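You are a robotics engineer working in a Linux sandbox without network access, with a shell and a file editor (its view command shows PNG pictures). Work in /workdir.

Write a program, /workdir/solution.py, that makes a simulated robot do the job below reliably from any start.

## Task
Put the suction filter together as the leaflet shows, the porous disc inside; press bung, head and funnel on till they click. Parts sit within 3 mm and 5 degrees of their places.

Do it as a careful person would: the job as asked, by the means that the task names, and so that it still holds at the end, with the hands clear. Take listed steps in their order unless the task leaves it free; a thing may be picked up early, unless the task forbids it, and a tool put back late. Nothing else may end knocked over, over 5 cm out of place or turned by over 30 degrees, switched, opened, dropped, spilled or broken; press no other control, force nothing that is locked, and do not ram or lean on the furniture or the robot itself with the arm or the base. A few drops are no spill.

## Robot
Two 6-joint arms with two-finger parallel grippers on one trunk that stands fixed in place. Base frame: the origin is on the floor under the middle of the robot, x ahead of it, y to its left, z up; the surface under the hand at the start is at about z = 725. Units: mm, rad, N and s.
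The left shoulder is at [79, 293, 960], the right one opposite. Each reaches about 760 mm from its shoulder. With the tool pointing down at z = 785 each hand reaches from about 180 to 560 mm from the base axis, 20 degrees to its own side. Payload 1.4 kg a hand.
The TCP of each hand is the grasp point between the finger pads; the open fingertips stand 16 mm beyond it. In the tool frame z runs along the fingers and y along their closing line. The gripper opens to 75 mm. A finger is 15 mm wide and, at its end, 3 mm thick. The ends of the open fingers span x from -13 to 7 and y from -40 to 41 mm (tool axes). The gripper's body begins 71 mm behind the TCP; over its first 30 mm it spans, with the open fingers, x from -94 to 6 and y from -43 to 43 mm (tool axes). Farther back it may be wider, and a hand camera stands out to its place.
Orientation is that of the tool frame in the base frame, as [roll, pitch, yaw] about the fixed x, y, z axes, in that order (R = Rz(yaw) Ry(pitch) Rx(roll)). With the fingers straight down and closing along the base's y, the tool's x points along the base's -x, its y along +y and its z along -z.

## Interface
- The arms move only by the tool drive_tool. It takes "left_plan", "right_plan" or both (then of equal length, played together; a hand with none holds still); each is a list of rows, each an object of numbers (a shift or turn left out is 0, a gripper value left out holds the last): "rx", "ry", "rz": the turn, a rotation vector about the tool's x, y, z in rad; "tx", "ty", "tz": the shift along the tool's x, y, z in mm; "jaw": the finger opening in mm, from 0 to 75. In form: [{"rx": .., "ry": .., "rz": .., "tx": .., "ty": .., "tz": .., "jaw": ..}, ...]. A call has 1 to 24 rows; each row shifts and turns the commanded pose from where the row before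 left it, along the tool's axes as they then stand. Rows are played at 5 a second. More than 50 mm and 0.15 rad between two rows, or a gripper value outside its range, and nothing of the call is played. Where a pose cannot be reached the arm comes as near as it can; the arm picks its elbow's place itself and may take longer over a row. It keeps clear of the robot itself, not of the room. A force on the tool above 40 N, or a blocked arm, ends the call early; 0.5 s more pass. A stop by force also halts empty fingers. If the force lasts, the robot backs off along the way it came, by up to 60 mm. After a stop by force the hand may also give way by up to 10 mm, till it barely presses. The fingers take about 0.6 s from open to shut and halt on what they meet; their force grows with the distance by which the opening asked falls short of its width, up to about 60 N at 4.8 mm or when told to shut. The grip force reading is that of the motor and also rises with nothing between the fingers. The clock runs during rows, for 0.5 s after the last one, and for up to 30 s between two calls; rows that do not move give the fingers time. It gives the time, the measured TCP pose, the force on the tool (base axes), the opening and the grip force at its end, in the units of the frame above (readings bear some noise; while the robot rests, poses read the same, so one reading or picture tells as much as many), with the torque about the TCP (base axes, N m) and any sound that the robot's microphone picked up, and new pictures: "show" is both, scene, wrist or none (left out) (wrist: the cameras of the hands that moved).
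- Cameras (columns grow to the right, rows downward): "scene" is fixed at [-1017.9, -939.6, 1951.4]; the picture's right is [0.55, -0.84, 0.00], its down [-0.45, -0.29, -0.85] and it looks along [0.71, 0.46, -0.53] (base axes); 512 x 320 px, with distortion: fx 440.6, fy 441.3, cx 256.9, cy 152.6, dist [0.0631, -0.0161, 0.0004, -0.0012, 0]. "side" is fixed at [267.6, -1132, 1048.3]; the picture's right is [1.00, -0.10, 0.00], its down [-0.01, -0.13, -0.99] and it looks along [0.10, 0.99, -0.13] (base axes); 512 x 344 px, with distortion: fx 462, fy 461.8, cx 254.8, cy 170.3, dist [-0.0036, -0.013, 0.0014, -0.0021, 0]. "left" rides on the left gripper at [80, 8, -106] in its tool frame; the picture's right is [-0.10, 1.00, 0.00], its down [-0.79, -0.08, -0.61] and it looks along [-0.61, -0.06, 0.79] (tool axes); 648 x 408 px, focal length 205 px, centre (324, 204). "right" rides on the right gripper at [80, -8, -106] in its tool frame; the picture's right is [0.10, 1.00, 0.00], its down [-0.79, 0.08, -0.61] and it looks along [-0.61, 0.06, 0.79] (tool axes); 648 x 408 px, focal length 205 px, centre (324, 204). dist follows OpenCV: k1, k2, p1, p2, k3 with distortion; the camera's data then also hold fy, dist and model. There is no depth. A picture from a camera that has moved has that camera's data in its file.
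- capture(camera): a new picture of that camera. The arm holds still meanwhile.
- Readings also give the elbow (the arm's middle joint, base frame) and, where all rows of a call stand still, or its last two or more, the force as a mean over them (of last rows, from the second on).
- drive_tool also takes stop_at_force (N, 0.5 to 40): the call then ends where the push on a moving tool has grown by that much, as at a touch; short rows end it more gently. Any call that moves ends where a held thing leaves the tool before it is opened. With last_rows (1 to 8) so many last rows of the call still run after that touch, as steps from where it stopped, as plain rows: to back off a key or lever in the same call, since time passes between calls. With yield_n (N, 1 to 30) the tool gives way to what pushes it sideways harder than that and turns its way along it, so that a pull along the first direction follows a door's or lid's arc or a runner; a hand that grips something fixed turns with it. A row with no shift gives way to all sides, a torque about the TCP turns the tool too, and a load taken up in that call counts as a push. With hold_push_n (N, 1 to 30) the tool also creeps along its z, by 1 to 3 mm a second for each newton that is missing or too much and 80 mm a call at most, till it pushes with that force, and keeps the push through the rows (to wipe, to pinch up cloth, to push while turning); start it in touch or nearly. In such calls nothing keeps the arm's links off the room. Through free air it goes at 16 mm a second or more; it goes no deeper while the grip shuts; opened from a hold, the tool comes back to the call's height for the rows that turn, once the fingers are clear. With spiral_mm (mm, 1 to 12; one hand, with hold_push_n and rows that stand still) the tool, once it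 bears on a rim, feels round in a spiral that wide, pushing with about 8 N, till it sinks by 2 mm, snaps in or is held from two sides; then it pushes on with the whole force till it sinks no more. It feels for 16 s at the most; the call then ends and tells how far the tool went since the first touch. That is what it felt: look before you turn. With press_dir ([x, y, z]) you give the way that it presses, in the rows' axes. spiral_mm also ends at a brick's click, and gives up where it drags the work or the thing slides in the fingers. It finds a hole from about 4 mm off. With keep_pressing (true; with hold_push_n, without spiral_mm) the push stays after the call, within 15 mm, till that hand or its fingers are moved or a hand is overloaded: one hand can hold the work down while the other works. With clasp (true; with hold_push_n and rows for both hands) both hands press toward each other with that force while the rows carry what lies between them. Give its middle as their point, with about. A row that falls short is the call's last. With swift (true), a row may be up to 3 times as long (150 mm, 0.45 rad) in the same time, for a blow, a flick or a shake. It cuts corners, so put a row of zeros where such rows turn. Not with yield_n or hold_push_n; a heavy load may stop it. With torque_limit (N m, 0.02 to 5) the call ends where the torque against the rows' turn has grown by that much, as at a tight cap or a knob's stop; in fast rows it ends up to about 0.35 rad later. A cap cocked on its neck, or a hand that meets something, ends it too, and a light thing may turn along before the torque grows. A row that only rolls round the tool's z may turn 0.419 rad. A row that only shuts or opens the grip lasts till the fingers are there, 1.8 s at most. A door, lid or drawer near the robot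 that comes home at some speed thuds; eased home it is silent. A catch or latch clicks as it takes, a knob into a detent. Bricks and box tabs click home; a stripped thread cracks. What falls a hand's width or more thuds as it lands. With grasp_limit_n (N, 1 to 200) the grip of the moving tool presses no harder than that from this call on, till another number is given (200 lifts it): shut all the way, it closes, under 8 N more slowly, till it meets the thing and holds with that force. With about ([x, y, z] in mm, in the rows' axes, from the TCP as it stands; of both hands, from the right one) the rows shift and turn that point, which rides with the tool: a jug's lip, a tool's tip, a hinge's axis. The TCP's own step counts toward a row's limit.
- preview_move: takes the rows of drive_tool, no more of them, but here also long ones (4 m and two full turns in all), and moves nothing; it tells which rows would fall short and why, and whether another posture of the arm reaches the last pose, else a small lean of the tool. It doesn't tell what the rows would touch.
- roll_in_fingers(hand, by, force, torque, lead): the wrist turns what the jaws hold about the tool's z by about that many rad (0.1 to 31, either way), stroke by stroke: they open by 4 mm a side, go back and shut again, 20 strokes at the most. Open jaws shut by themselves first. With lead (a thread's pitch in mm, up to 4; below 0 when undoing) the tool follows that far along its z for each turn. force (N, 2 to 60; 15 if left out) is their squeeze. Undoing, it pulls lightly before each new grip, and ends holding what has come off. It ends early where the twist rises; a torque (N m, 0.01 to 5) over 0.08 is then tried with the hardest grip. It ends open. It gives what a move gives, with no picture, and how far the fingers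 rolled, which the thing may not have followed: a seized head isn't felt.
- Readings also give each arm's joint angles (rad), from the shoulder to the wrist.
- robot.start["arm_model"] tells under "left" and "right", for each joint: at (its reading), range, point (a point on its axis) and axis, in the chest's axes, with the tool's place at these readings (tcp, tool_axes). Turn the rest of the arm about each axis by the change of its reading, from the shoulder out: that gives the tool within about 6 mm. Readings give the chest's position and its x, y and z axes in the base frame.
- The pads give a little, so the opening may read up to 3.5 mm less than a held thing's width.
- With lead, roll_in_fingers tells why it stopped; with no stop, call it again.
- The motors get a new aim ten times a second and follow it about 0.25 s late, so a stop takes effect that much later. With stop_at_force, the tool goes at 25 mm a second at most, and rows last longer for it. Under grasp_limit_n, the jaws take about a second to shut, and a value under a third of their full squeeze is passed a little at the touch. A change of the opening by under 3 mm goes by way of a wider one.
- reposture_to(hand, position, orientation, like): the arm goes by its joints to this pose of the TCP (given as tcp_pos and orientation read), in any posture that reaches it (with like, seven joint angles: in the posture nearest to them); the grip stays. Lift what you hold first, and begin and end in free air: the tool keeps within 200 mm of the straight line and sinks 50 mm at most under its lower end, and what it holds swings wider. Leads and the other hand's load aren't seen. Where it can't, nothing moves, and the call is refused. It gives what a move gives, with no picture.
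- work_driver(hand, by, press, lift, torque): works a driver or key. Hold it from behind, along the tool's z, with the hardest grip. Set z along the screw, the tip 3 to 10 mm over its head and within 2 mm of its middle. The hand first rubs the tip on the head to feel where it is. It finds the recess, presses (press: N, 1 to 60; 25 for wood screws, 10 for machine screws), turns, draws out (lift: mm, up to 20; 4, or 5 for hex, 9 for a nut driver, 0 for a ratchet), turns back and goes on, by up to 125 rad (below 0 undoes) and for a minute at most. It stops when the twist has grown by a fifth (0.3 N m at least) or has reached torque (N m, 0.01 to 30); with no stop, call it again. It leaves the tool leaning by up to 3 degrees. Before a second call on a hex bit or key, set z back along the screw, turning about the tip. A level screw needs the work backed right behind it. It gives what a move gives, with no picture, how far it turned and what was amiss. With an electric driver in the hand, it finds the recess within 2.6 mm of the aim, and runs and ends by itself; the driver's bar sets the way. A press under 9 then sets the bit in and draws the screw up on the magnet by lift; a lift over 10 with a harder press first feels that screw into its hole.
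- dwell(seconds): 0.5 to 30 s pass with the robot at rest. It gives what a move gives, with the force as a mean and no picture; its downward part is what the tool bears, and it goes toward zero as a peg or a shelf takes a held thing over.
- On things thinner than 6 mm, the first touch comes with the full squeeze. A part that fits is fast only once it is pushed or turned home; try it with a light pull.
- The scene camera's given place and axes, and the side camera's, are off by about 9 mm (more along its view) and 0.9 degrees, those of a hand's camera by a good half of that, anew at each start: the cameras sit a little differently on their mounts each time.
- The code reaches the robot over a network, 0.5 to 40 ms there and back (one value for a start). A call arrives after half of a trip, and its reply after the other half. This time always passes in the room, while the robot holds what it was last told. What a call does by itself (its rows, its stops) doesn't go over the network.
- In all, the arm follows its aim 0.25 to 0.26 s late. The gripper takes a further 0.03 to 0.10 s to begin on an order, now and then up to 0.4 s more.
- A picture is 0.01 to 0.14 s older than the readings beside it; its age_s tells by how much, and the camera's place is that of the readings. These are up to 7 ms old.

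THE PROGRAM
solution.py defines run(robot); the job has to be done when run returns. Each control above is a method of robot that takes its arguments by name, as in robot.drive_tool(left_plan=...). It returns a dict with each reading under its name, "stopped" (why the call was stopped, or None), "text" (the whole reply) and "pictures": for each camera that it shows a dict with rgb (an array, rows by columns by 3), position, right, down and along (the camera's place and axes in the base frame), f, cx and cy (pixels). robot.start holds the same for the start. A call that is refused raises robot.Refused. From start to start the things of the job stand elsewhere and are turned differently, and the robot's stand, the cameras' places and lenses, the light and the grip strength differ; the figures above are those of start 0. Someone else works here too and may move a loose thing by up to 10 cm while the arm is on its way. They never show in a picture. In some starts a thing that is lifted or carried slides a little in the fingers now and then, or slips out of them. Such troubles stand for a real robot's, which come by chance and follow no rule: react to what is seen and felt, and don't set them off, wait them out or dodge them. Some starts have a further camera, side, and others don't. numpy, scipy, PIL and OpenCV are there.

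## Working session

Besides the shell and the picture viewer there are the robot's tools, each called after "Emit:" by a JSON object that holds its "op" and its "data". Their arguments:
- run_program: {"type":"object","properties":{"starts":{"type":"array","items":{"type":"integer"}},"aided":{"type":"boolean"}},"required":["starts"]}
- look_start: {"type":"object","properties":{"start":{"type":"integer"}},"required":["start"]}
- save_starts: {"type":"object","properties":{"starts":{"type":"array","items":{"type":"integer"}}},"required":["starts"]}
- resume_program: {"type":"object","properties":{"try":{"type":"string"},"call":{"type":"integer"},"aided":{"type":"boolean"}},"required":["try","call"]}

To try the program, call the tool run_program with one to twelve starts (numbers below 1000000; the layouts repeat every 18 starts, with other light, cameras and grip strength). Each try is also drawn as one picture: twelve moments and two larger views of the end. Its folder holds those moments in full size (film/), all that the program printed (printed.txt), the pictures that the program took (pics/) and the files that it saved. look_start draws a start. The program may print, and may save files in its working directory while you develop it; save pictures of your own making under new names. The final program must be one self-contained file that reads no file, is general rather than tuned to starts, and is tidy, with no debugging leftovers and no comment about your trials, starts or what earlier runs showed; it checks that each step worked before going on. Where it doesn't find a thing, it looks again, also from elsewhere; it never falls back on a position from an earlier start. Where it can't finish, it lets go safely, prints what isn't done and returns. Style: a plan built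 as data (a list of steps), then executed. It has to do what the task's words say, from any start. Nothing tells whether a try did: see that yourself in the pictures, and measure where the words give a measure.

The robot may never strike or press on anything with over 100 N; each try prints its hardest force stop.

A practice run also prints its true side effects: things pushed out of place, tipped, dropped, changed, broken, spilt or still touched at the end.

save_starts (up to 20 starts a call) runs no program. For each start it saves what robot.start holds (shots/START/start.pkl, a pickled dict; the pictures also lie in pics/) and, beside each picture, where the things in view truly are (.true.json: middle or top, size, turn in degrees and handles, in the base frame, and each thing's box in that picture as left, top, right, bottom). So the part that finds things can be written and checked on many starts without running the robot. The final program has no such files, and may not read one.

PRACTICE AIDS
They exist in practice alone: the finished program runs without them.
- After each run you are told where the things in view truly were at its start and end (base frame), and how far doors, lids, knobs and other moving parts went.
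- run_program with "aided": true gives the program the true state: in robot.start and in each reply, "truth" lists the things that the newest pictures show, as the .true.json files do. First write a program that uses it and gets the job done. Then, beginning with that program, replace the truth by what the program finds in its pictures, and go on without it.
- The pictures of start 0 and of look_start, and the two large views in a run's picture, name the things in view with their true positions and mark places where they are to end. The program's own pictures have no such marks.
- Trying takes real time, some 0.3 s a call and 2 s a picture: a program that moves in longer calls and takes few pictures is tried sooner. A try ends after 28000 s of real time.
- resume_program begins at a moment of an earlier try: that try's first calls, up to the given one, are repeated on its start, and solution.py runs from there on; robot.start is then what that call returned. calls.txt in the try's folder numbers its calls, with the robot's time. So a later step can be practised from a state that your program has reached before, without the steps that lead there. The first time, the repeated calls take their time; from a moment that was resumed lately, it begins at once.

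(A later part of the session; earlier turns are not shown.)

View /workdir/runs/020_start3/film.png

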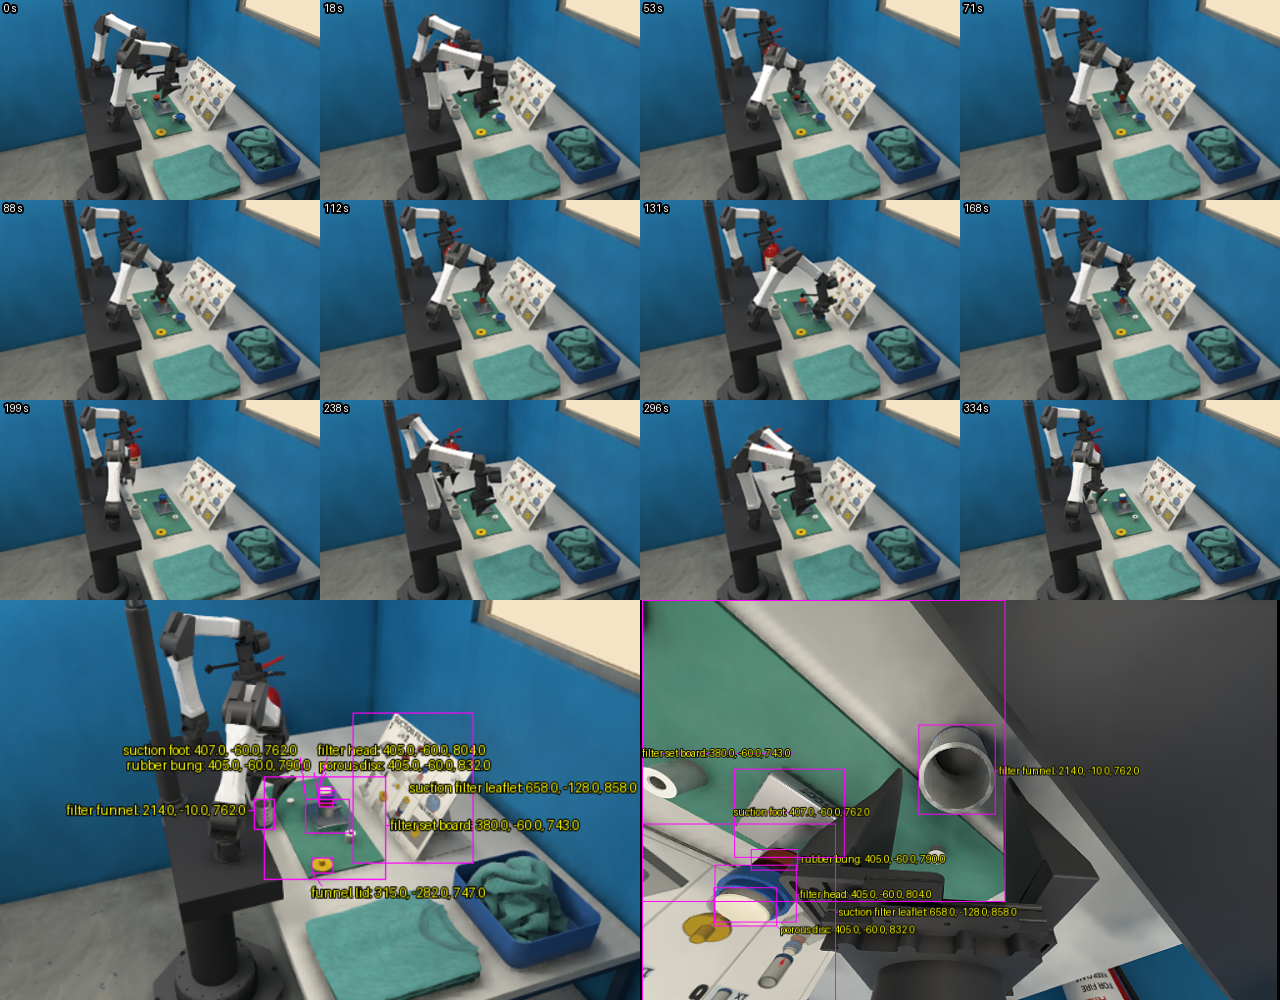

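```bash
cd /workdir && wc -l src/*.py && cat src/d_arm.py src/e_bench.py
```

```text
  253 src/a_geometry.py
  395 src/b_vision.py
  168 src/c_parts.py
  200 src/d_arm.py
  188 src/e_bench.py
  128 src/f_grasps.py
  336 src/g_steps.py
 1668 total
# -------------------------------------------------------------------------------------------------- arms

STILL = {"tx": 0.0}
ROW_KEYS = ("rx", "ry", "rz", "tx", "ty", "tz")

PAD = np.array([-1.5, 0.0, 10.0])
FINGERTIP = np.array([[5.3, 0.0, 17.5], [-7.3, 0.0, 16.5]])
OVER_ALL = 115.0
HOVER = 45.0
WRIST_STIFFNESS = 14000.0  # N mm for a radian
GIVE = 0.13                # mm for a newton by which the tool stays above its reading


def hand_bulk(jaw, side):
    """Balls (x, y, z, radius) in tool axes that stand for the hand; far from the fingertips they have a margin."""
    balls = []
    for z in (16, 10, 3, -4, -12, -22, -32, -42, -52, -62):
        far, thickness = np.interp(z, [-62, -41, 16], [-90, -55, -7.3]), np.interp(z, [-52, -12, 16], [25, 7.5, 3])
        balls += [(x, sign * (jaw / 2 + y), z, 0.08 * (16 - z)) for sign in (-1, 1) for y in (0, thickness)
                  for x in np.linspace(5.3, far, 2 + int(-far / 20))]
    balls += [(x, y, -88, 25) for x in (-78, -44, -10) for y in (-30, 0, 30)]
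    balls += [(-44, 0, -130, 42), (-44, 0, -170, 45), (90, 9 * side, -120, 22), (92, 9 * side, -150, 18),
              (45, 5 * side, -150, 25)]
    return np.array(balls, float)


def camera_pose(picture):
    axes = np.array([picture["right"], picture["down"], picture["along"]]).T
    return frame(turn(rotvec_of(axes)), picture["position"])


def rows_through(poses, pace):
    """Rows that lead evenly through the poses, with at most pace mm, or a like turn, in each."""
    poses = np.array(poses)
    legs = change_between(poses[:-1], poses[1:])
    marks = np.r_[0, np.cumsum(np.maximum(norm(legs[:, 3:]), 280 * norm(legs[:, :3])) + 1e-6)]
    places = np.interp(np.linspace(0, marks[-1], int(np.ceil(marks[-1] / pace)) + 1), marks, np.arange(len(marks)))
    leg = np.minimum(places.astype(int), len(legs) - 1)
    stops = nudged(poses[leg], legs[leg] * (places - leg)[:, None])
    steps = change_between(frame(), inverse(stops[:-1]) @ stops[1:])
    return [dict(zip(ROW_KEYS, step.tolist())) for step in steps]


class Arm:
    """Moves one hand, and looks through its camera, in the board's frame."""

    def __init__(self, robot, name, sounds):
        self.robot, self.name, self.sounds = robot, name, sounds
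        self.side = 1 if name == "left" else -1
        self.chain = Chain(robot.start["arm_model"][name], robot.start["chest position"])
        self.calibration = Calibration(self.chain)
        self.note(robot.start)
        self.mount = self.nominal_mount = inverse(self.read) @ camera_pose(robot.start["pictures"][name])
        self.aim = self.read          # the pose that the motors were last told
        self.lead = np.zeros(3)       # how far that has to lie beyond a goal, for the joints' friction
        self.trim = frame()           # what the last picture adds to the calibration
        self.gap = WIDE_OPEN          # how far the fingers have room to open
        self.held = self.hold = None  # the part in the fingers, and its pose in the tool's frame

    def note(self, reply):
        self.reply = reply
        axes = Rotation.from_euler("xyz", reply[f"{self.name}_orientation"]).as_matrix()
        self.read = frame(axes, reply[f"{self.name}_tcp_pos"])
        self.jaw = reply[f"{self.name}_grip_width"]
        self.force = np.array(reply.get(f"{self.name}_mean force", reply[f"{self.name}_wrist_force"]))
        self.sounds += re.findall("snap|click|pop", str(reply.get("heard")))

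    @property
    def pose(self):
        return self.calibration.true_pose(self.read) @ self.trim

    @property
    def load(self):
        """The pose of the held part."""
        return self.pose @ self.hold

    def bulk(self, tools, joints, jaw):
        """Centres and radii of balls that stand for the hand, wrist and forearm at these tool poses and joints."""
        hand, (_, _, elbow, wrist, motor, _) = hand_bulk(jaw, self.side), self.chain.points
        links = self.chain.links(joints)
        stand = tools @ inverse(links[5] @ self.chain.tool)
        centres = [carry(tools, hand[:, :3]), carry(stand @ links[2], np.linspace(elbow, wrist, 5)[1:]),
                   carry(stand @ links[3], np.array([motor, motor + 30 * self.chain.axes[4]]))]
        return np.concatenate(centres, -2), np.r_[hand[:, 3], [45] * 6]

    def raised(self, pose, height, inward=0.0):
        """The tool pose lifted to at least that height and, by a share, toward the middle of the board;
        where the arm can't reach that, the tool leans outward."""
        x, _, z = origin_of(pose)
        pose = shifted(pose, [-inward * x, 0, max(height - z, 0)])
        outward = unit((origin_of(pose) - carry(self.calibration.base, self.chain.points[:1])[0]) * [1, 1, 0])
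        options = frame(turn(np.arange(0, 61, 3)[:, None] * DEG * np.cross(outward, UP)) @ axes_of(pose),
                        origin_of(pose))
        return options[np.argmax(self.chain.solve(self.calibration.read_pose(options))[1] > 0.05)]

    def play(self, rows, **options):
        for first in range(0, len(rows), 24):
            self.note(self.robot.drive_tool(**{f"{self.name}_plan": rows[first:first + 24]}, **options))
            if self.reply["stopped"] or "out of reach" in self.reply["text"]:
                self.aim = self.read
                raise Setback(f"the {self.name} arm was stopped ({self.reply['stopped'] or 'out of reach'})")

    def open(self, gap):
        self.gap = gap
        if abs(self.jaw - gap) > 1:
            self.play([{"jaw": float(min(self.jaw + 7, gap))}, {"jaw": float(gap)}])

    def grip(self, width, force):
        """Shuts the fingers; tells whether they hold something of that width."""
        self.play([{"jaw": 0.0}], grasp_limit_n=force)
        debug("gripped", self.jaw, width, self.reply[self.name + "_grip_force"], self.force)
        return abs(self.jaw - width + 2) < 5

    def reaches(self, reads):
        """Whether the robot says that it can go through these read poses."""
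        rows = rows_through([self.aim, *reads], 20)
        if len(rows) > 24:
            rows = rows_through([self.aim, *reads], 20 * len(rows) / 23.5)
        try:
            return "fall short" not in self.robot.preview_move(**{f"{self.name}_plan": rows})["text"]
        except self.robot.Refused:
            return False

    def steer(self, *legs):
        """Leads the commanded pose along legs, each (read poses, pace), and lets the arm come to rest."""
        rows = []
        for reads, pace in legs:
            rows += rows_through([self.aim, *reads], pace)
            self.aim = reads[-1]
        self.play(rows + [STILL] * 2)

    def travel(self, reads):
        """A long move through free air."""
        self.lead = np.zeros(3)
        self.steer((reads, 20 if self.held else 35))
        if norm(origin_of(self.aim) - origin_of(self.read)) > 9:
            debug("rebased", origin_of(self.aim) - origin_of(self.read), self.force)
            self.aim = self.read

    def read_for(self, pose):
        read = self.calibration.read_pose(pose @ inverse(self.trim))
        if self.chain.solve(read)[1] < 0.01:
            raise Setback(f"the {self.name} arm does not reach far enough")
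        return read

    def braced(self, read, bearing):
        """The read pose with the wrist's soft joints turned so that it bears straight down with that force."""
        joints = self.chain.solve(read)[0]
        turned = self.calibration.true_pose(self.chain.forward(joints + 1e-3 * np.eye(4, 6, 3)))
        heights = carry(turned, PAD[None])[:, 0, 2]
        joints[3:] -= bearing * (heights[:3] - heights[3]) / 1e-3 / WRIST_STIFFNESS
        return self.chain.forward(np.clip(joints, *self.chain.limits.T))

    def glide(self, pose, descent=0.0, bearing=0.0):
        """A short and slow move, which may end with a descent of that length or bear on something."""
        aim = self.braced(shifted(self.read_for(pose), self.lead), bearing)
        above = shifted(aim, descent * UP)
        pace = np.clip(norm(origin_of(above) - origin_of(self.aim)) / 4, 2, 8)
        self.steer(([above], pace), ([aim], 1.5))

    def approach(self, pose, tolerance, point=PAD):
        """Glides to a pose, and makes up for what the soft joints leave that point of the tool off its place.

        It always arrives from above, so that the joints' friction acts the same way each time."""
        for correction in range(4):
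            self.glide(pose, 3)
            miss = (carry(self.read_for(pose), point[None]) - carry(self.read, point[None]))[0]
            debug("   miss", miss, self.lead, self.force)
            if self.force[2] > 9:
                raise Setback(f"the {self.name} hand has met something")
            if norm(miss * [1, 1, 0.5]) < tolerance or correction == 3:
                return
            self.lead = np.clip(self.lead + 0.7 * miss, -6, 6)

    def snapshot(self):
        """The view that came with the last reply, its camera placed as the robot reads it."""
        picture = self.reply["pictures"][self.name]
        read = frame(axes_of(camera_pose(picture) @ inverse(self.nominal_mount)), origin_of(self.read))
        view = View(picture, read, self.jaw, self.side)
        view.camera = read @ self.nominal_mount
        return view

    def learn(self, view):
        """Places a view's camera by the board's outline, and improves the calibration with it."""
        view.set_mount(self.mount)
        view.sighting = sight_board(view, *self.calibration.predict(view.read, self.mount))
        if view.sighting:
            self.calibration.learn(view.read, self.mount, view.sighting)
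        self.place(view)
        return view

    def place(self, view):
        view.camera = blend_sighting(self.calibration.true_pose(view.read) @ self.mount, Calibration.JITTER,
                                     view.sighting)

    def look(self):
        self.play([STILL] * 2, show="wrist")
        view = self.learn(self.snapshot())
        self.trim = inverse(self.calibration.true_pose(self.read)) @ view.tool
        return view
# ------------------------------------------------------------------------------------------------- bench

LEAFLET_FRONT = 160.0
LEAFLET_SLOPE = 0.45
SHELF = (np.array([0.0, 0.0, 845.0]), np.array([157.0, 600.0, 45.0]))

# Tool poses for looking over the table: x in the base frame, y outward from the board's middle, z, and the
# heading (toward the middle) and lean in degrees.
LOOKOUTS = ((320, 280, 940, 5, 0), (340, 90, 950, 15, 12), (420, 200, 930, 20, 15), (270, 150, 940, 50, -5),
            (380, 350, 930, 60, 5), (300, 200, 950, -35, 5))
REST = (260, 400, 980)


class Bench:
    """The arms, and what is known of the things before them."""

    def __init__(self, robot):
        self.sounds = []
        self.arms = [Arm(robot, name, self.sounds) for name in ("left", "right")]
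        self.board = frame(origin=(450, 0, TABLE_Z))
        self.poses = {FOOT: FOOT.place}
        self.fitted = []
        self.views = []
        self.failed_tools = []

    @property
    def clicks(self):
        """How many joints have been heard to click home, and not to pop apart again."""
        return len(self.sounds) - 2 * self.sounds.count("pop")

    def things(self, *without):
        return FIXTURES + [(part.shape, pose) for part, pose in self.poses.items() if part not in without]

    def seat_of(self, part):
        return self.poses[part.base] @ frame(origin=part.seat * UP)

    def distance(self, points, *without):
        """How far points are from the table, the things on it, the robot's shelf and the room round the board."""
        front = max(LEAFLET_FRONT, *(part.shape.middle(pose)[0] + part.shape.radius + 3
                                     for part, pose in self.poses.items()))
        x, y, z = np.moveaxis(points, -1, 0)
        gaps = np.min([z, box_distance(points, 0, np.r_[BOARD_HALF, BOARD_TOP]),
                       box_distance(points, FOOT_AT * [1, 1, 0], np.r_[FOOT_HALF, FOOT_TOP]),
                       box_distance(carry(self.board, points), *SHELF),
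                       np.maximum(0.9 * (front + LEAFLET_SLOPE * z - x), z - 275),
                       np.maximum(y + 400, z - 50)], 0)
        for shape, pose in self.things(*without):
            near = norm(points - shape.middle(pose)) < 125
            gaps[near] = np.minimum(gaps[near], shape.distance(pose, points[near]))
        return gaps

    def clearance(self, arm, tools, joints, jaw, *without):
        """How much room an arm, and what it holds, has in each of these poses."""
        points, radii = arm.bulk(tools, joints, jaw)
        return (self.distance(points, *without) - radii).min(-1)

    def route(self, arm, goal, floor):
        """Read poses that lead clear of everything to the goal, as low as may be but crossing above the floor."""
        best, best_room = None, -12.0
        jaw = arm.jaw
        for height in floor + np.arange(0, 261, 20):
            for inward in (0, 0.5):
                vias = [arm.pose, arm.raised(arm.pose, height, inward), arm.raised(goal, height, inward), goal]
                corners, slack = arm.chain.solve(arm.calibration.read_pose(np.array(vias)))
                if slack[1:].min() < 0.02:
                    continue
                joints = np.vstack([np.linspace(start, end, 2 + int(abs(end - start).max() / 0.03))
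                                    for start, end in zip(corners, corners[1:])])
                reads = arm.chain.forward(joints)
                tools = arm.calibration.true_pose(reads)
                room = self.clearance(arm, tools, joints, jaw, arm.held)
                if arm.held:
                    load = carry(tools @ arm.hold, arm.held.shape.rims[::5])
                    room = np.minimum(room, self.distance(load, arm.held).min(-1))
                wanted = np.min([room[end] - 2 + 0.15 * norm(origin_of(tools) - origin_of(tools[end]))
                                 for end in (0, -1)], 0)
                spare = (room - np.minimum(wanted, 20)).min()
                if spare >= 0 and arm.reaches(reads):
                    debug("route", arm.name, height, inward, room.min().round(1), len(reads))
                    return reads
                if best_room < spare < 0 and room.min() > min(room[0], room[-1], 7) - 2:
                    best, best_room = reads, spare
        debug("tight route", arm.name, best_room)
        if best is None or not arm.reaches(best):
            raise Setback(f"the {arm.name} arm has no clear way")
        return best

    def go(self, arm, goal, floor=0.0):
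        """Takes an arm to a tool pose, having sent the other one out of its way."""
        for other in self.arms:
            if other is not arm:
                self.park(other)
        arm.travel(self.route(arm, goal, floor))

    def rest_of(self, arm):
        return inverse(self.board) @ frame(pointing_down(0, 5 * DEG), np.multiply(REST, [1, arm.side, 1]))

    def is_parked(self, arm):
        return norm(origin_of(arm.pose) - origin_of(self.rest_of(arm))) < 40

    def park(self, arm):
        if not self.is_parked(arm):
            arm.travel(self.route(arm, self.rest_of(arm), OVER_ALL))

    def lookouts(self):
        for x, y, z, heading, lean in LOOKOUTS:
            for arm in self.arms:
                place = (x, origin_of(self.board)[1] + arm.side * y, z)
                pose = inverse(self.board) @ frame(pointing_down(-arm.side * heading * DEG, lean * DEG), place)
                yield arm, arm.raised(pose, 0)

    def look(self, arm):
        """Takes a view, and forgets the loose parts, or the last fitted, that it shows to be gone."""
        view = arm.look()
        covered = self.fitted[:-1] if all(part in self.poses for part in PARTS) else self.fitted
        for part in PARTS:
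            if part in self.poses and part not in covered and not arm.held and self.is_gone(part, view):
                print(f"The {part.name} is no longer where it was.")
                self.forget(part)
        self.views = self.views[-9:] + [view]
        return view

    def look_from(self, arm, pose):
        self.go(arm, pose, OVER_ALL)
        arm.open(WIDE_OPEN)
        return self.look(arm)

    def is_gone(self, part, view):
        pose = self.poses[part]
        if norm(origin_of(pose) - origin_of(view.camera)) > 420 or not view.shows(part.shape.middle(pose)):
            return False
        shifts = np.mgrid[-3:4:3, -3:4:3, 0:1].reshape(3, -1).T
        found, possible = Outline(view, part.shape, pose, self.things(part)).support(shifts, 2.0)
        debug("  check", part.name, round(found.max() / max(possible, 0.01), 2), round(possible, 2))
        return possible > 0.4 and found.max() < 0.3 * possible

    def forget(self, part):
        self.poses.pop(part, None)
        self.fitted = [other for other in self.fitted if other is not part]
        self.views = []

    def recognise(self):
        """Looks for the missing parts in the recent views; gives the places of the doubtful finds."""
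        doubts = []
        for part in PARTS:
            if part not in self.poses and self.views:
                seat = self.seat_of(part) if part.base in self.fitted else None
                pose, score = detect(part, self.views, self.things(), seat)
                debug("detected", part.name, round(score, 2))
                if score > SURE:
                    self.poses[part] = pose
                    debug_truth("found", part, pose)
                elif score > DOUBTFUL:
                    doubts.append(part.shape.middle(pose))
        return doubts

    def look_at(self, place):
        """Looks down at a place with the nearer arm, from as close by as there is room."""
        waists = carry(inverse(self.board), np.array([arm.chain.points[0] for arm in self.arms])) * [1, 1, 0]
        nearer = norm(waists - place).argmin()
        arm, outward = self.arms[nearer], place * [1, 1, 0] - waists[nearer]
        axes = pointing_down(np.arctan2(outward[1], outward[0]), 0)
        for short, height in ((50, 110), (90, 140), (130, 170), (60, 240)):
            reach = np.clip(norm(outward) - short, 230, 560)
            pose = arm.raised(frame(axes, waists[nearer] + reach * unit(outward)), height)
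            if self.clearance(arm, pose, arm.chain.solve(arm.calibration.read_pose(pose))[0], WIDE_OPEN) > 15:
                break
        self.look_from(arm, pose)

    def find_all(self, needed):
        """Looks round till the places of all parts are known, or at least that of the needed one."""
        lookouts, visited = self.lookouts(), []
        while True:
            doubts = [place for place in self.recognise() if all(norm(place - other) > 40 for other in visited)]
            if all(part in self.poses for part in PARTS):
                return
            try:
                if doubts and len(visited) < 6:
                    visited.append(doubts[0])
                    self.look_at(doubts[0])
                else:
                    self.look_from(*next(lookouts))
            except Setback as setback:
                print(f"Looking from elsewhere, as {setback}.")
            except StopIteration:
                if needed in self.poses:
                    return
                raise Setback(f"the {needed.name} is nowhere to be seen") from None
```

```bash
cd /workdir && cat src/f_grasps.py src/g_steps.py
```

```text
# ------------------------------------------------------------------------------------------------ grasps

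SPINS = frame(turn(np.arange(0, 360, 10)[:, None] * DEG * UP))
REGRASP_COST = 7.0
PRESS_HOVER = 32.0


@dataclass
class Move:
    """A part is taken by this arm, in this tool pose, and put down in this pose, or fitted if there is none."""
    arm: Arm
    tool: np.ndarray
    width: float
    jaw: float
    stop: np.ndarray = None


def lifted(tools, height):
    """Tool poses moved up as steeply as the open fingers can slide past a thing between them."""
    closing = tools[..., :3, 1]
    return shifted(tools, height * unit(UP - closing * closing[..., 2:]))


def from_above(lean, height, centre):
    """The tool pose with that lean (degrees), its fingertips at that height and a point of it on the z axis."""
    axes = pointing_down(0, lean * DEG)
    return frame(axes, (height - ((FINGERTIP - centre) @ axes[2]).min()) * UP - axes @ centre)


def grasps_of(part):
    """Tool poses in the part's frame, the widths held, and how ill each suits the fitting of the part."""
    grasps = [(from_above(lean, height, PAD), 2 * radius, 1.5 * rank + ((lean - 12) / 16) ** 2)
              for rank, (radius, height) in enumerate(part.grips) for lean in range(-30, 61, 5)]
    radius, height = part.waist
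    for axes in pointing_down(0, np.arange(-180, 180, 7.5) * DEG):
        grasps.append((frame(axes, height * UP - axes @ PAD), 2 * radius, np.inf))
    return [np.array(column) for column in zip(*grasps)]


def stances(bench, arm, part, pose, grasps, jaws, rise=HOVER):
    """For each grasp of the part in that pose: the cost, and the tool pose, of the best way round its axis."""
    tools = pose @ SPINS[:, None] @ grasps
    steepness = angle_between(axis_of(tools), -UP)
    costs = np.where((steepness < 68 * DEG) & (abs(tools[..., 2, 1]) < 0.45), steepness ** 2, np.inf)
    for height in (rise, 0, 14):
        live = np.nonzero(np.isfinite(costs))
        if not len(live[0]):
            break
        poses = lifted(tools[live], height)
        joints, slack = arm.chain.solve(arm.calibration.read_pose(poses))
        room = np.zeros(len(poses))
        for jaw in np.unique(jaws):
            chosen = (slack > 0.07) & (jaws[live[1]] == jaw)
            if chosen.any():
                room[chosen] = bench.clearance(arm, poses[chosen], joints[chosen], jaw, part)
        strain = 0.15 / np.maximum(slack, 0.07) + 0.1 * joints[:, 5] ** 2
        costs[live] += np.where(room > 2.5, strain + 8 / np.maximum(room, 2.5), np.inf)
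    for failed_arm, failed in bench.failed_tools:
        miss = change_between(failed, tools)
        costs += 3.0 * (failed_arm is arm) * (norm(miss[..., :3]) < 12 * DEG) * (norm(miss[..., 3:]) < 25)
    return costs.min(0), tools[costs.argmin(0), np.arange(len(grasps))]


def seat_stances(bench, arm, part, grasps, jaws):
    above = shifted(bench.seat_of(part), 6 * UP)
    return stances(bench, arm, part, above, grasps, jaws, rise=max(part.entry + 12, 25))


def free_spots(bench, part):
    """Places where the part may be put down, on level ground with room around it."""
    spots = GROUND[::3, ::3].reshape(-1, 3)
    around = spots[:, None] + 32 * tilted(90, 8)
    spots = spots[np.ptp(ground_height(around), axis=1) == 0]
    room = np.min([shape.distance(pose, spots + 25 * UP) for shape, pose in bench.things(part)], 0)
    room = np.minimum(room, box_distance(spots[:, :2], FOOT_AT[:2], FOOT_HALF) + 15)
    merit = np.minimum(room, 90) - norm((carry(bench.board, spots) - [370, 0, 0]) * [0.35, 0.15, 0])
    merit[room < 55] = -np.inf
    for _ in range(3):
        spot = spots[merit.argmax()]
        yield spot
        merit[norm(spots - spot) < 130] = -np.inf


def stops_for(bench, part):
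    """Poses in which the part may be put down."""
    return [part.shape.resting(spot, axis) for spot in free_spots(bench, part)
            for tilt in (0,) + part.rests if tilt <= 90 for axis in tilted(tilt, 6)]


def choose_move(bench, part):
    """The best way to take the part, and where to put it down if it can't be fitted as it is then held."""
    grasps, widths, unfitness = grasps_of(part)
    for play in (18, 8):
        jaws = np.minimum(widths + play, WIDE_OPEN)
        taking, tools = map(np.array, zip(*(stances(bench, arm, part, bench.poses[part], grasps, jaws)
                                            for arm in bench.arms)))
        fitting = unfitness + [seat_stances(bench, arm, part, grasps, jaws)[0] for arm in bench.arms]
        stops, onward = [None], fitting[None]
        if (taking + fitting).min() > taking.min() + fitting.min() + REGRASP_COST:
            stops += stops_for(bench, part)
            handling = np.array([[stances(bench, arm, part, stop, grasps, jaws)[0] + 1 - stop[2, 2]
                                  for arm in bench.arms] for stop in stops[1:]]) / 2
            for _ in range(3):
                lying = (handling + onward.min(0)).min((1, 2), keepdims=True)
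                onward = np.vstack([fitting[None], handling + lying + REGRASP_COST])
        total = taking + onward.min(0)
        side, grasp = np.unravel_index(total.argmin(), total.shape)
        debug("move", part.name, side, "lean", np.round(np.arctan2(grasps[grasp, 0, 2], -grasps[grasp, 2, 2]) / DEG), "grasp", grasp, "costs", taking[side, grasp].round(1), fitting[side, grasp].round(1), total.min().round(1), "direct", (taking + fitting).min(1))
        if np.isfinite(total.min()):
            return Move(bench.arms[side], tools[side, grasp], widths[grasp], jaws[grasp],
                        stops[onward[:, side, grasp].argmin()])
    bench.forget(part)
    raise Setback(f"no hand can get at the {part.name}")


def choose_press(bench, part):
    """The best arm and tool pose, and the opening, with which to press on a fitted part."""
    radius, height = part.top or part.grips[-1]
    leans = np.arange(0, 51, 5)
    touches = np.array([from_above(lean, height, FINGERTIP[0] if lean and part.top else PAD) for lean in leans])
    jaws = np.full(len(leans), 2 * radius - 3 if part.top else WIDE_OPEN)
    costs, tools = map(np.array, zip(*(stances(bench, arm, part, bench.poses[part], touches, jaws, PRESS_HOVER)
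                                       for arm in bench.arms)))
    costs += ((leans - 10) / 12) ** 2 + [[norm(origin_of(arm.pose) - FOOT_AT) / 200] for arm in bench.arms]
    if not np.isfinite(costs.min()):
        raise Setback(f"no hand can press on the {part.name}")
    side, lean = np.unravel_index(costs.argmin(), costs.shape)
    return bench.arms[side], tools[side, lean], jaws[lean]
# ------------------------------------------------------------------------------------------------- steps

LIGHT_GRIP, FIRM_GRIP = 25.0, 50.0
EMPTY_JAW = 6.0


def survey(bench, foot):
    """Finds the board, on which the foot is fixed, and calibrates both hands on it."""
    views = {arm: [arm.snapshot()] for arm in bench.arms}
    board = find_board([view for taken in views.values() for view in taken])
    for number, (x, y, z, heading, lean) in enumerate(LOOKOUTS):
        if number >= 2 and board is not None:
            break
        for arm in bench.arms:
            place = (x, arm.side * y + (0 if board is None else origin_of(board)[1]), z)
            for other in bench.arms:
                if other is not arm:
                    other.travel([frame(pointing_down(0, 5 * DEG), np.multiply(REST, [1, other.side, 1]))])
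            arm.travel([arm.raised(frame(pointing_down(-arm.side * heading * DEG, lean * DEG), place), 0)])
            arm.play([{"jaw": WIDE_OPEN}] * 2, show="wrist")
            views[arm].append(arm.snapshot())
        board = find_board([view for taken in views.values() for view in taken[-2:]])
    if board is None:
        raise Setback("the board is nowhere to be seen")

    bench.board = board
    for arm, taken in views.items():
        arm.mount = fit_mount(taken, arm.nominal_mount)
        arm.calibration.base = inverse(board)
        for view in reversed(taken):
            arm.learn(view)
        if not arm.calibration.sightings:
            raise Setback(f"the {arm.name} camera can't make out the board's outline")
        for view in taken:
            arm.place(view)
            debug(arm.name, view.sighting is not None, change_between(arm.calibration.true_pose(view.read), view.tool) / np.r_[[DEG] * 3, 1, 1, 1])
        bench.views += taken
    bench.fitted.append(foot)


def refit(bench, part, views):
    """Measures anew where a loose part lies; one that stands on level ground is known to be upright."""
    others = bench.things(part)
    pose = fit_shape(part.shape, bench.poses[part], views, others, shift=(5, 5, 1), tilt=6 * DEG, reach=4)
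    upright = part.shape.resting(part.shape.middle(pose), UP)
    if angle_between(axis_of(pose), UP) < 5 * DEG and abs(origin_of(pose - upright)[2]) < 3:
        pose = fit_shape(part.shape, upright, views, others, shift=(3, 3, 0.1), tilt=0.05 * DEG, reach=2)
    score = support(part.shape, pose, views[-1:], others)[0]
    debug_truth(f"refit {score:.2f}", part, pose)
    debug_draw("refit", views[-1], [(part.shape, pose)])
    if score < DOUBTFUL:
        bench.forget(part)
        raise Setback(f"the {part.name} is not where it was")
    before = bench.poses[part]
    bench.poses[part] = frame(swing(axis_of(before), axis_of(pose)) @ axes_of(before), origin_of(pose))


def follow_held(bench, arm):
    """Looks, and measures how the part sits in the fingers, where it may have slid."""
    part, view = arm.held, bench.look(arm)
    if arm.jaw < EMPTY_JAW:
        raise Setback(f"the {part.name} has slipped out of the fingers")
    in_hand = [copy(view)]
    in_hand[0].camera = arm.mount
    down = unit(-UP @ axes_of(arm.pose) * [1, 0, 1])
    slides = np.mgrid[-4:29:2, -6:7:2].reshape(2, -1).T @ [down, np.cross(down, [0, 1, 0])]
    best = fit_shape(part.shape, arm.hold, in_hand, shift=1.0, tilt=3 * DEG, reach=3)
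    best_score = support(part.shape, best, in_hand)[0] + 0.04
    for swivel in (0, 12, -12, 25, -25, 45, -45):
        guess = frame(turn([0, swivel * DEG, 0]), PAD) @ shifted(arm.hold, -PAD)
        guess = shifted(guess, slides[support(part.shape, guess, in_hand, shifts=slides, slack=1.5).argmax()])
        hold = fit_shape(part.shape, guess, in_hand, shift=(4, 1.5, 4), tilt=8 * DEG, reach=4)
        score = support(part.shape, hold, in_hand)[0]
        if score > best_score:
            best, best_score = hold, score + 0.04
        if best_score > SURE:
            break
    debug("held", round(best_score - 0.04, 2), change_between(arm.hold, best) / np.r_[[DEG] * 3, 1, 1, 1], arm.jaw)
    if best_score < DOUBTFUL:
        raise Setback(f"it can't be seen how the {part.name} sits in the fingers")
    arm.hold = best
    debug_truth("held", part, arm.load)
    return view


def take(bench, part, move):
    """Comes down on a part, looking again and again, grips it and lifts it."""
    arm, grasp, known = move.arm, inverse(bench.poses[part]) @ move.tool, len(bench.poses)
    views = []

    def aim_anew(view):
        if len(bench.poses) < known:
            raise Setback("something has been moved")
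        views.append(view)
        refit(bench, part, views[-2:])
        return bench.poses[part] @ grasp

    tool = aim_anew(bench.look_from(arm, arm.raised(lifted(move.tool, HOVER), OVER_ALL)))
    arm.open(move.jaw)
    bench.failed_tools.append((arm, tool))
    bench.go(arm, lifted(tool, HOVER))
    for height in (20, 6):
        arm.approach(lifted(tool, height), 2.0)
        tool = aim_anew(bench.look(arm))
    arm.approach(tool, 1.0)
    if not arm.grip(move.width, FIRM_GRIP if part.clicks else LIGHT_GRIP):
        raise Setback(f"the fingers did not close on the {part.name}")
    bench.failed_tools.pop()
    arm.held, arm.hold = part, inverse(arm.pose) @ bench.poses.pop(part)
    arm.glide(lifted(tool, 20))
    follow_held(bench, arm)


def tool_for(arm, pose):
    """The tool pose, turned least from the present one, that brings the held part to that pose."""
    return frame(swing(axis_of(arm.load), axis_of(pose)) @ axes_of(arm.load), origin_of(pose)) @ inverse(arm.hold)


def holding_stance(bench, arm, pose, height):
    """The cost, and the best tool pose, for lowering the held part from that height into a pose."""
    for spare in (6, 12):
        (cost,), (tool,) = stances(bench, arm, arm.held, shifted(pose, spare * UP), inverse(arm.hold)[None],
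                                   np.array([arm.gap]), height - spare)
        if np.isfinite(cost):
            break
    return cost + spare, shifted(tool, (height - spare) * UP)


def bring(bench, arm, pose, height):
    cost, tool = holding_stance(bench, arm, pose, height)
    if not np.isfinite(cost):
        raise Setback(f"the {arm.held.name} can't be put there as it is held")
    bench.go(arm, tool)


def push_down(bench, arm, home, start, force, rim=np.inf):
    """Lowers the tool from a height over a pose till it bears with that force or a press has brought all the
    clicks; above the rim a touch ends it. Gives the height that it has got to, and leaves it barely pressing."""
    clicks = sum(part.clicks for part in [*bench.fitted, arm.held] if part) if force > TOUCH else np.inf
    idle, bearing = np.clip(arm.force[2], 0, 1.5), 0.0
    height = reached = start
    while reached > -5 and height > reached - 30 and bench.clicks < clicks:
        height -= 5 if 8 < height < start - 7 and bearing < TOUCH else 2
        arm.glide(shifted(home, height * UP), bearing=bearing * (bearing > 2.2))
        bearing, read = arm.force[2] - idle, origin_of(arm.pose - home)[2]
        reached = read + GIVE * bearing
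        debug("  push", round(height, 1), origin_of(arm.pose - home), arm.force, arm.reply[arm.name + "_ft_torque"])
        if bearing + min(read - height, bearing) > 1.7 * (force if reached < rim else TOUCH):
            break
    if bearing > 2.2:
        arm.glide(shifted(home, max(reached - 1, height) * UP))
    debug("pushed", round(reached, 1), "eased", origin_of(arm.pose - home), arm.force, bench.clicks)
    return reached


def let_go(bench, arm):
    bench.poses[arm.held], arm.held = arm.load, None
    arm.open(arm.gap)
    arm.glide(arm.raised(lifted(arm.pose, 35), 0))


def set_down(bench, arm, stop):
    bring(bench, arm, stop, 25)
    follow_held(bench, arm)
    home = tool_for(arm, stop)
    arm.approach(shifted(home, 7 * UP), 2.0)
    push_down(bench, arm, home, 7, TOUCH)
    let_go(bench, arm)


def put_aside(bench, arm):
    """Feels the held part down onto a free place, as it can rest or else as it is held, and lets it go."""
    part = arm.held
    for stops in stops_for(bench, part), [part.shape.resting(spot, axis_of(arm.load)) for spot in free_spots(bench, part)]:
        cost, tool = min((holding_stance(bench, arm, stop, 35) for stop in stops), key=lambda each: each[0])
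        if np.isfinite(cost):
            bench.go(arm, tool)
            push_down(bench, arm, shifted(tool, -35 * UP), 35, TOUCH)
            let_go(bench, arm)
            bench.forget(part)
            return
    raise Setback(f"there is no place to put the {part.name} down")


def sight_fitted(bench, part, view, others=()):
    """Measures where, close to its place, a fitted part stands as this view has it."""
    guess = shifted(part.place, origin_of(bench.poses[part] - part.place) * UP * (not has_clicked(bench, part)))
    bench.poses[part] = fit_shape(part.shape, guess, [view], [*bench.things(part), *others],
                                  shift=(1, 1, 0.01 if part is FOOT else 0.5), tilt=0.005 * DEG, reach=3)
    debug_truth("base", part, bench.poses[part])
    debug_draw("base", view, [*others, (part.shape, bench.poses[part])])


def insert(bench, arm):
    """Lines the held part up over its place and lowers it in; where it lands on the rim, tries close by."""
    part = arm.held
    bring(bench, arm, bench.seat_of(part), part.entry + 22)
    gaps = (10, 3, 1.5)
    for offset in np.vstack([np.zeros((2, 3)), 1.3 * tilted(90, 4), 2.5 * tilted(90, 5)]):
        for gap in gaps:
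            view = follow_held(bench, arm)
            sight_fitted(bench, part.base, view, [(part.shape, arm.load)])
            home = tool_for(arm, shifted(bench.seat_of(part), offset))
            arm.approach(shifted(home, (part.entry + gap) * UP), 0.4 + gap / 8, origin_of(arm.hold))
        rim = max(0.6 * part.entry, part.entry - 5)
        if push_down(bench, arm, home, part.entry + gap, part.push, rim) < rim:
            return
        gaps = (1.5,)
        arm.glide(shifted(home, (part.entry + 8) * UP))
    raise Setback(f"the {part.name} does not go in")


def is_inserted(bench, part):
    """Whether a part sits in its place; one that clicks may still lack the push home."""
    pose, seat = bench.poses[part], bench.seat_of(part)
    miss = part.shape.middle(pose) - part.shape.middle(seat)
    return (norm(miss[:2]) < 3 and -3 < miss[2] < (part.entry - 2.5 if part.clicks else 2.5)
            and angle_between(axis_of(pose), UP) < (6 if part.clicks else 4) * DEG)


def fit_part(bench, part):
    """Takes a part and puts it into its place, or else down where it can be taken in a better way."""
    bench.find_all(part)
    if not is_inserted(bench, part):
        move = choose_move(bench, part)
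        take(bench, part, move)
        if move.stop is not None:
            set_down(bench, move.arm, move.stop)
            return
        clicks = bench.clicks
        insert(bench, move.arm)
        let_go(bench, move.arm)
        bench.forget(part)
        views, others = [bench.look(move.arm)], bench.things()
        pose, score = best_fit(part, guesses_on_seat(part, bench.seat_of(part), views, others), views, others)
        debug_truth(f"placed {score:.2f} {part.shape.middle(pose) - part.shape.middle(bench.seat_of(part))}", part, pose)
        debug_draw("placed", views[0], [(part.shape, pose), (part.base.shape, bench.poses[part.base])])
        clicked = part.clicks and bench.clicks > clicks
        bench.poses[part] = bench.seat_of(part) if clicked else pose
        if not (clicked or score > DOUBTFUL and is_inserted(bench, part)):
            del bench.poses[part]
            raise Setback(f"the {part.name} does not sit right")
    bench.poses[part] = frame(origin=origin_of(bench.poses[part]))
    bench.fitted.append(part)


def press_home(bench, part):
    """Presses on what has been put together till it clicks: on its top or, where that is a thin rim, gripping it."""
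    top = bench.fitted[-1]
    arm, tool, jaw = choose_press(bench, top)
    touch = inverse(bench.poses[top]) @ tool
    bench.go(arm, shifted(tool, PRESS_HOVER * UP))
    arm.open(jaw)
    for gap in (10, 4) if top.top else (25, 4):
        sight_fitted(bench, top, bench.look(arm))
        tool = bench.poses[top] @ touch
        arm.approach(shifted(tool, gap * UP), 1.0)
    if top.top or arm.grip(2 * top.shape.radius, FIRM_GRIP):
        proud = origin_of(bench.poses[top] - top.place)[2]
        push_down(bench, arm, shifted(tool, -proud * UP), proud + gap, FIRM_PRESS)
    arm.open(jaw)
    arm.glide(shifted(tool, PRESS_HOVER * UP))
    if not has_clicked(bench, part):
        raise Setback(f"the {part.name} has not clicked")
    bench.poses[top] = top.place


def clear_hands(bench, _=None):
    for arm in bench.arms:
        bench.park(arm)


def recover(bench):
    """Leaves both hands empty: puts down what is still held, and forgets where a lost part was seen."""
    for arm in bench.arms:
        if arm.held:
            arm.play([STILL] * 3)
            if arm.jaw > EMPTY_JAW:
                put_aside(bench, arm)
            arm.held, bench.views = None, []
        arm.open(arm.gap)


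# -------------------------------------------------------------------------------------------------- plan

def is_fitted(bench, part):
    return part in bench.fitted


def has_clicked(bench, part):
    return bench.clicks >= sum(each.clicks for each in bench.fitted[:bench.fitted.index(part) + 1])


def hands_are_clear(bench, _):
    return all(bench.is_parked(arm) for arm in bench.arms)


@dataclass(frozen=True)
class Step:
    aim: str
    action: Callable
    is_done: Callable
    part: Part = None
    attempts: int = 14


PLAN = [
    Step("find the foot", survey, is_fitted, FOOT, 3),
    Step("put the bung into the foot", fit_part, is_fitted, BUNG),
    Step("press the bung on till it clicks", press_home, has_clicked, BUNG, 4),
    Step("put the head into the bung", fit_part, is_fitted, HEAD),
    Step("press the head on till it clicks", press_home, has_clicked, HEAD, 4),
    Step("lay the disc into the head", fit_part, is_fitted, DISC),
    Step("put the funnel on the head", fit_part, is_fitted, FUNNEL),
    Step("press the funnel on till it clicks", press_home, has_clicked, FUNNEL, 4),
    Step("put the lid on the funnel", fit_part, is_fitted, LID),
    Step("take the hands away", clear_hands, hands_are_clear, attempts=3),
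]


def run(robot):
    """Works at the first step of the plan that isn't done, till all are or one has used up its attempts."""
    bench, tries = Bench(robot), Counter()
    while step := next((step for step in PLAN if not step.is_done(bench, step.part)), None):
        tries[step] += 1
        giving_up = tries[step] > step.attempts
        debug("STEP", step.aim, tries[step])
        try:
            recover(bench)
            (clear_hands if giving_up else step.action)(bench, step.part)
        except (Setback, robot.Refused) as setback:
            print(f"Could not {step.aim} this time: {setback}.")
        if giving_up:
            print("Not done: " + "; ".join(later.aim for later in PLAN[PLAN.index(step):-1]) + ".")
            return
    print("The suction filter is put together.")
```

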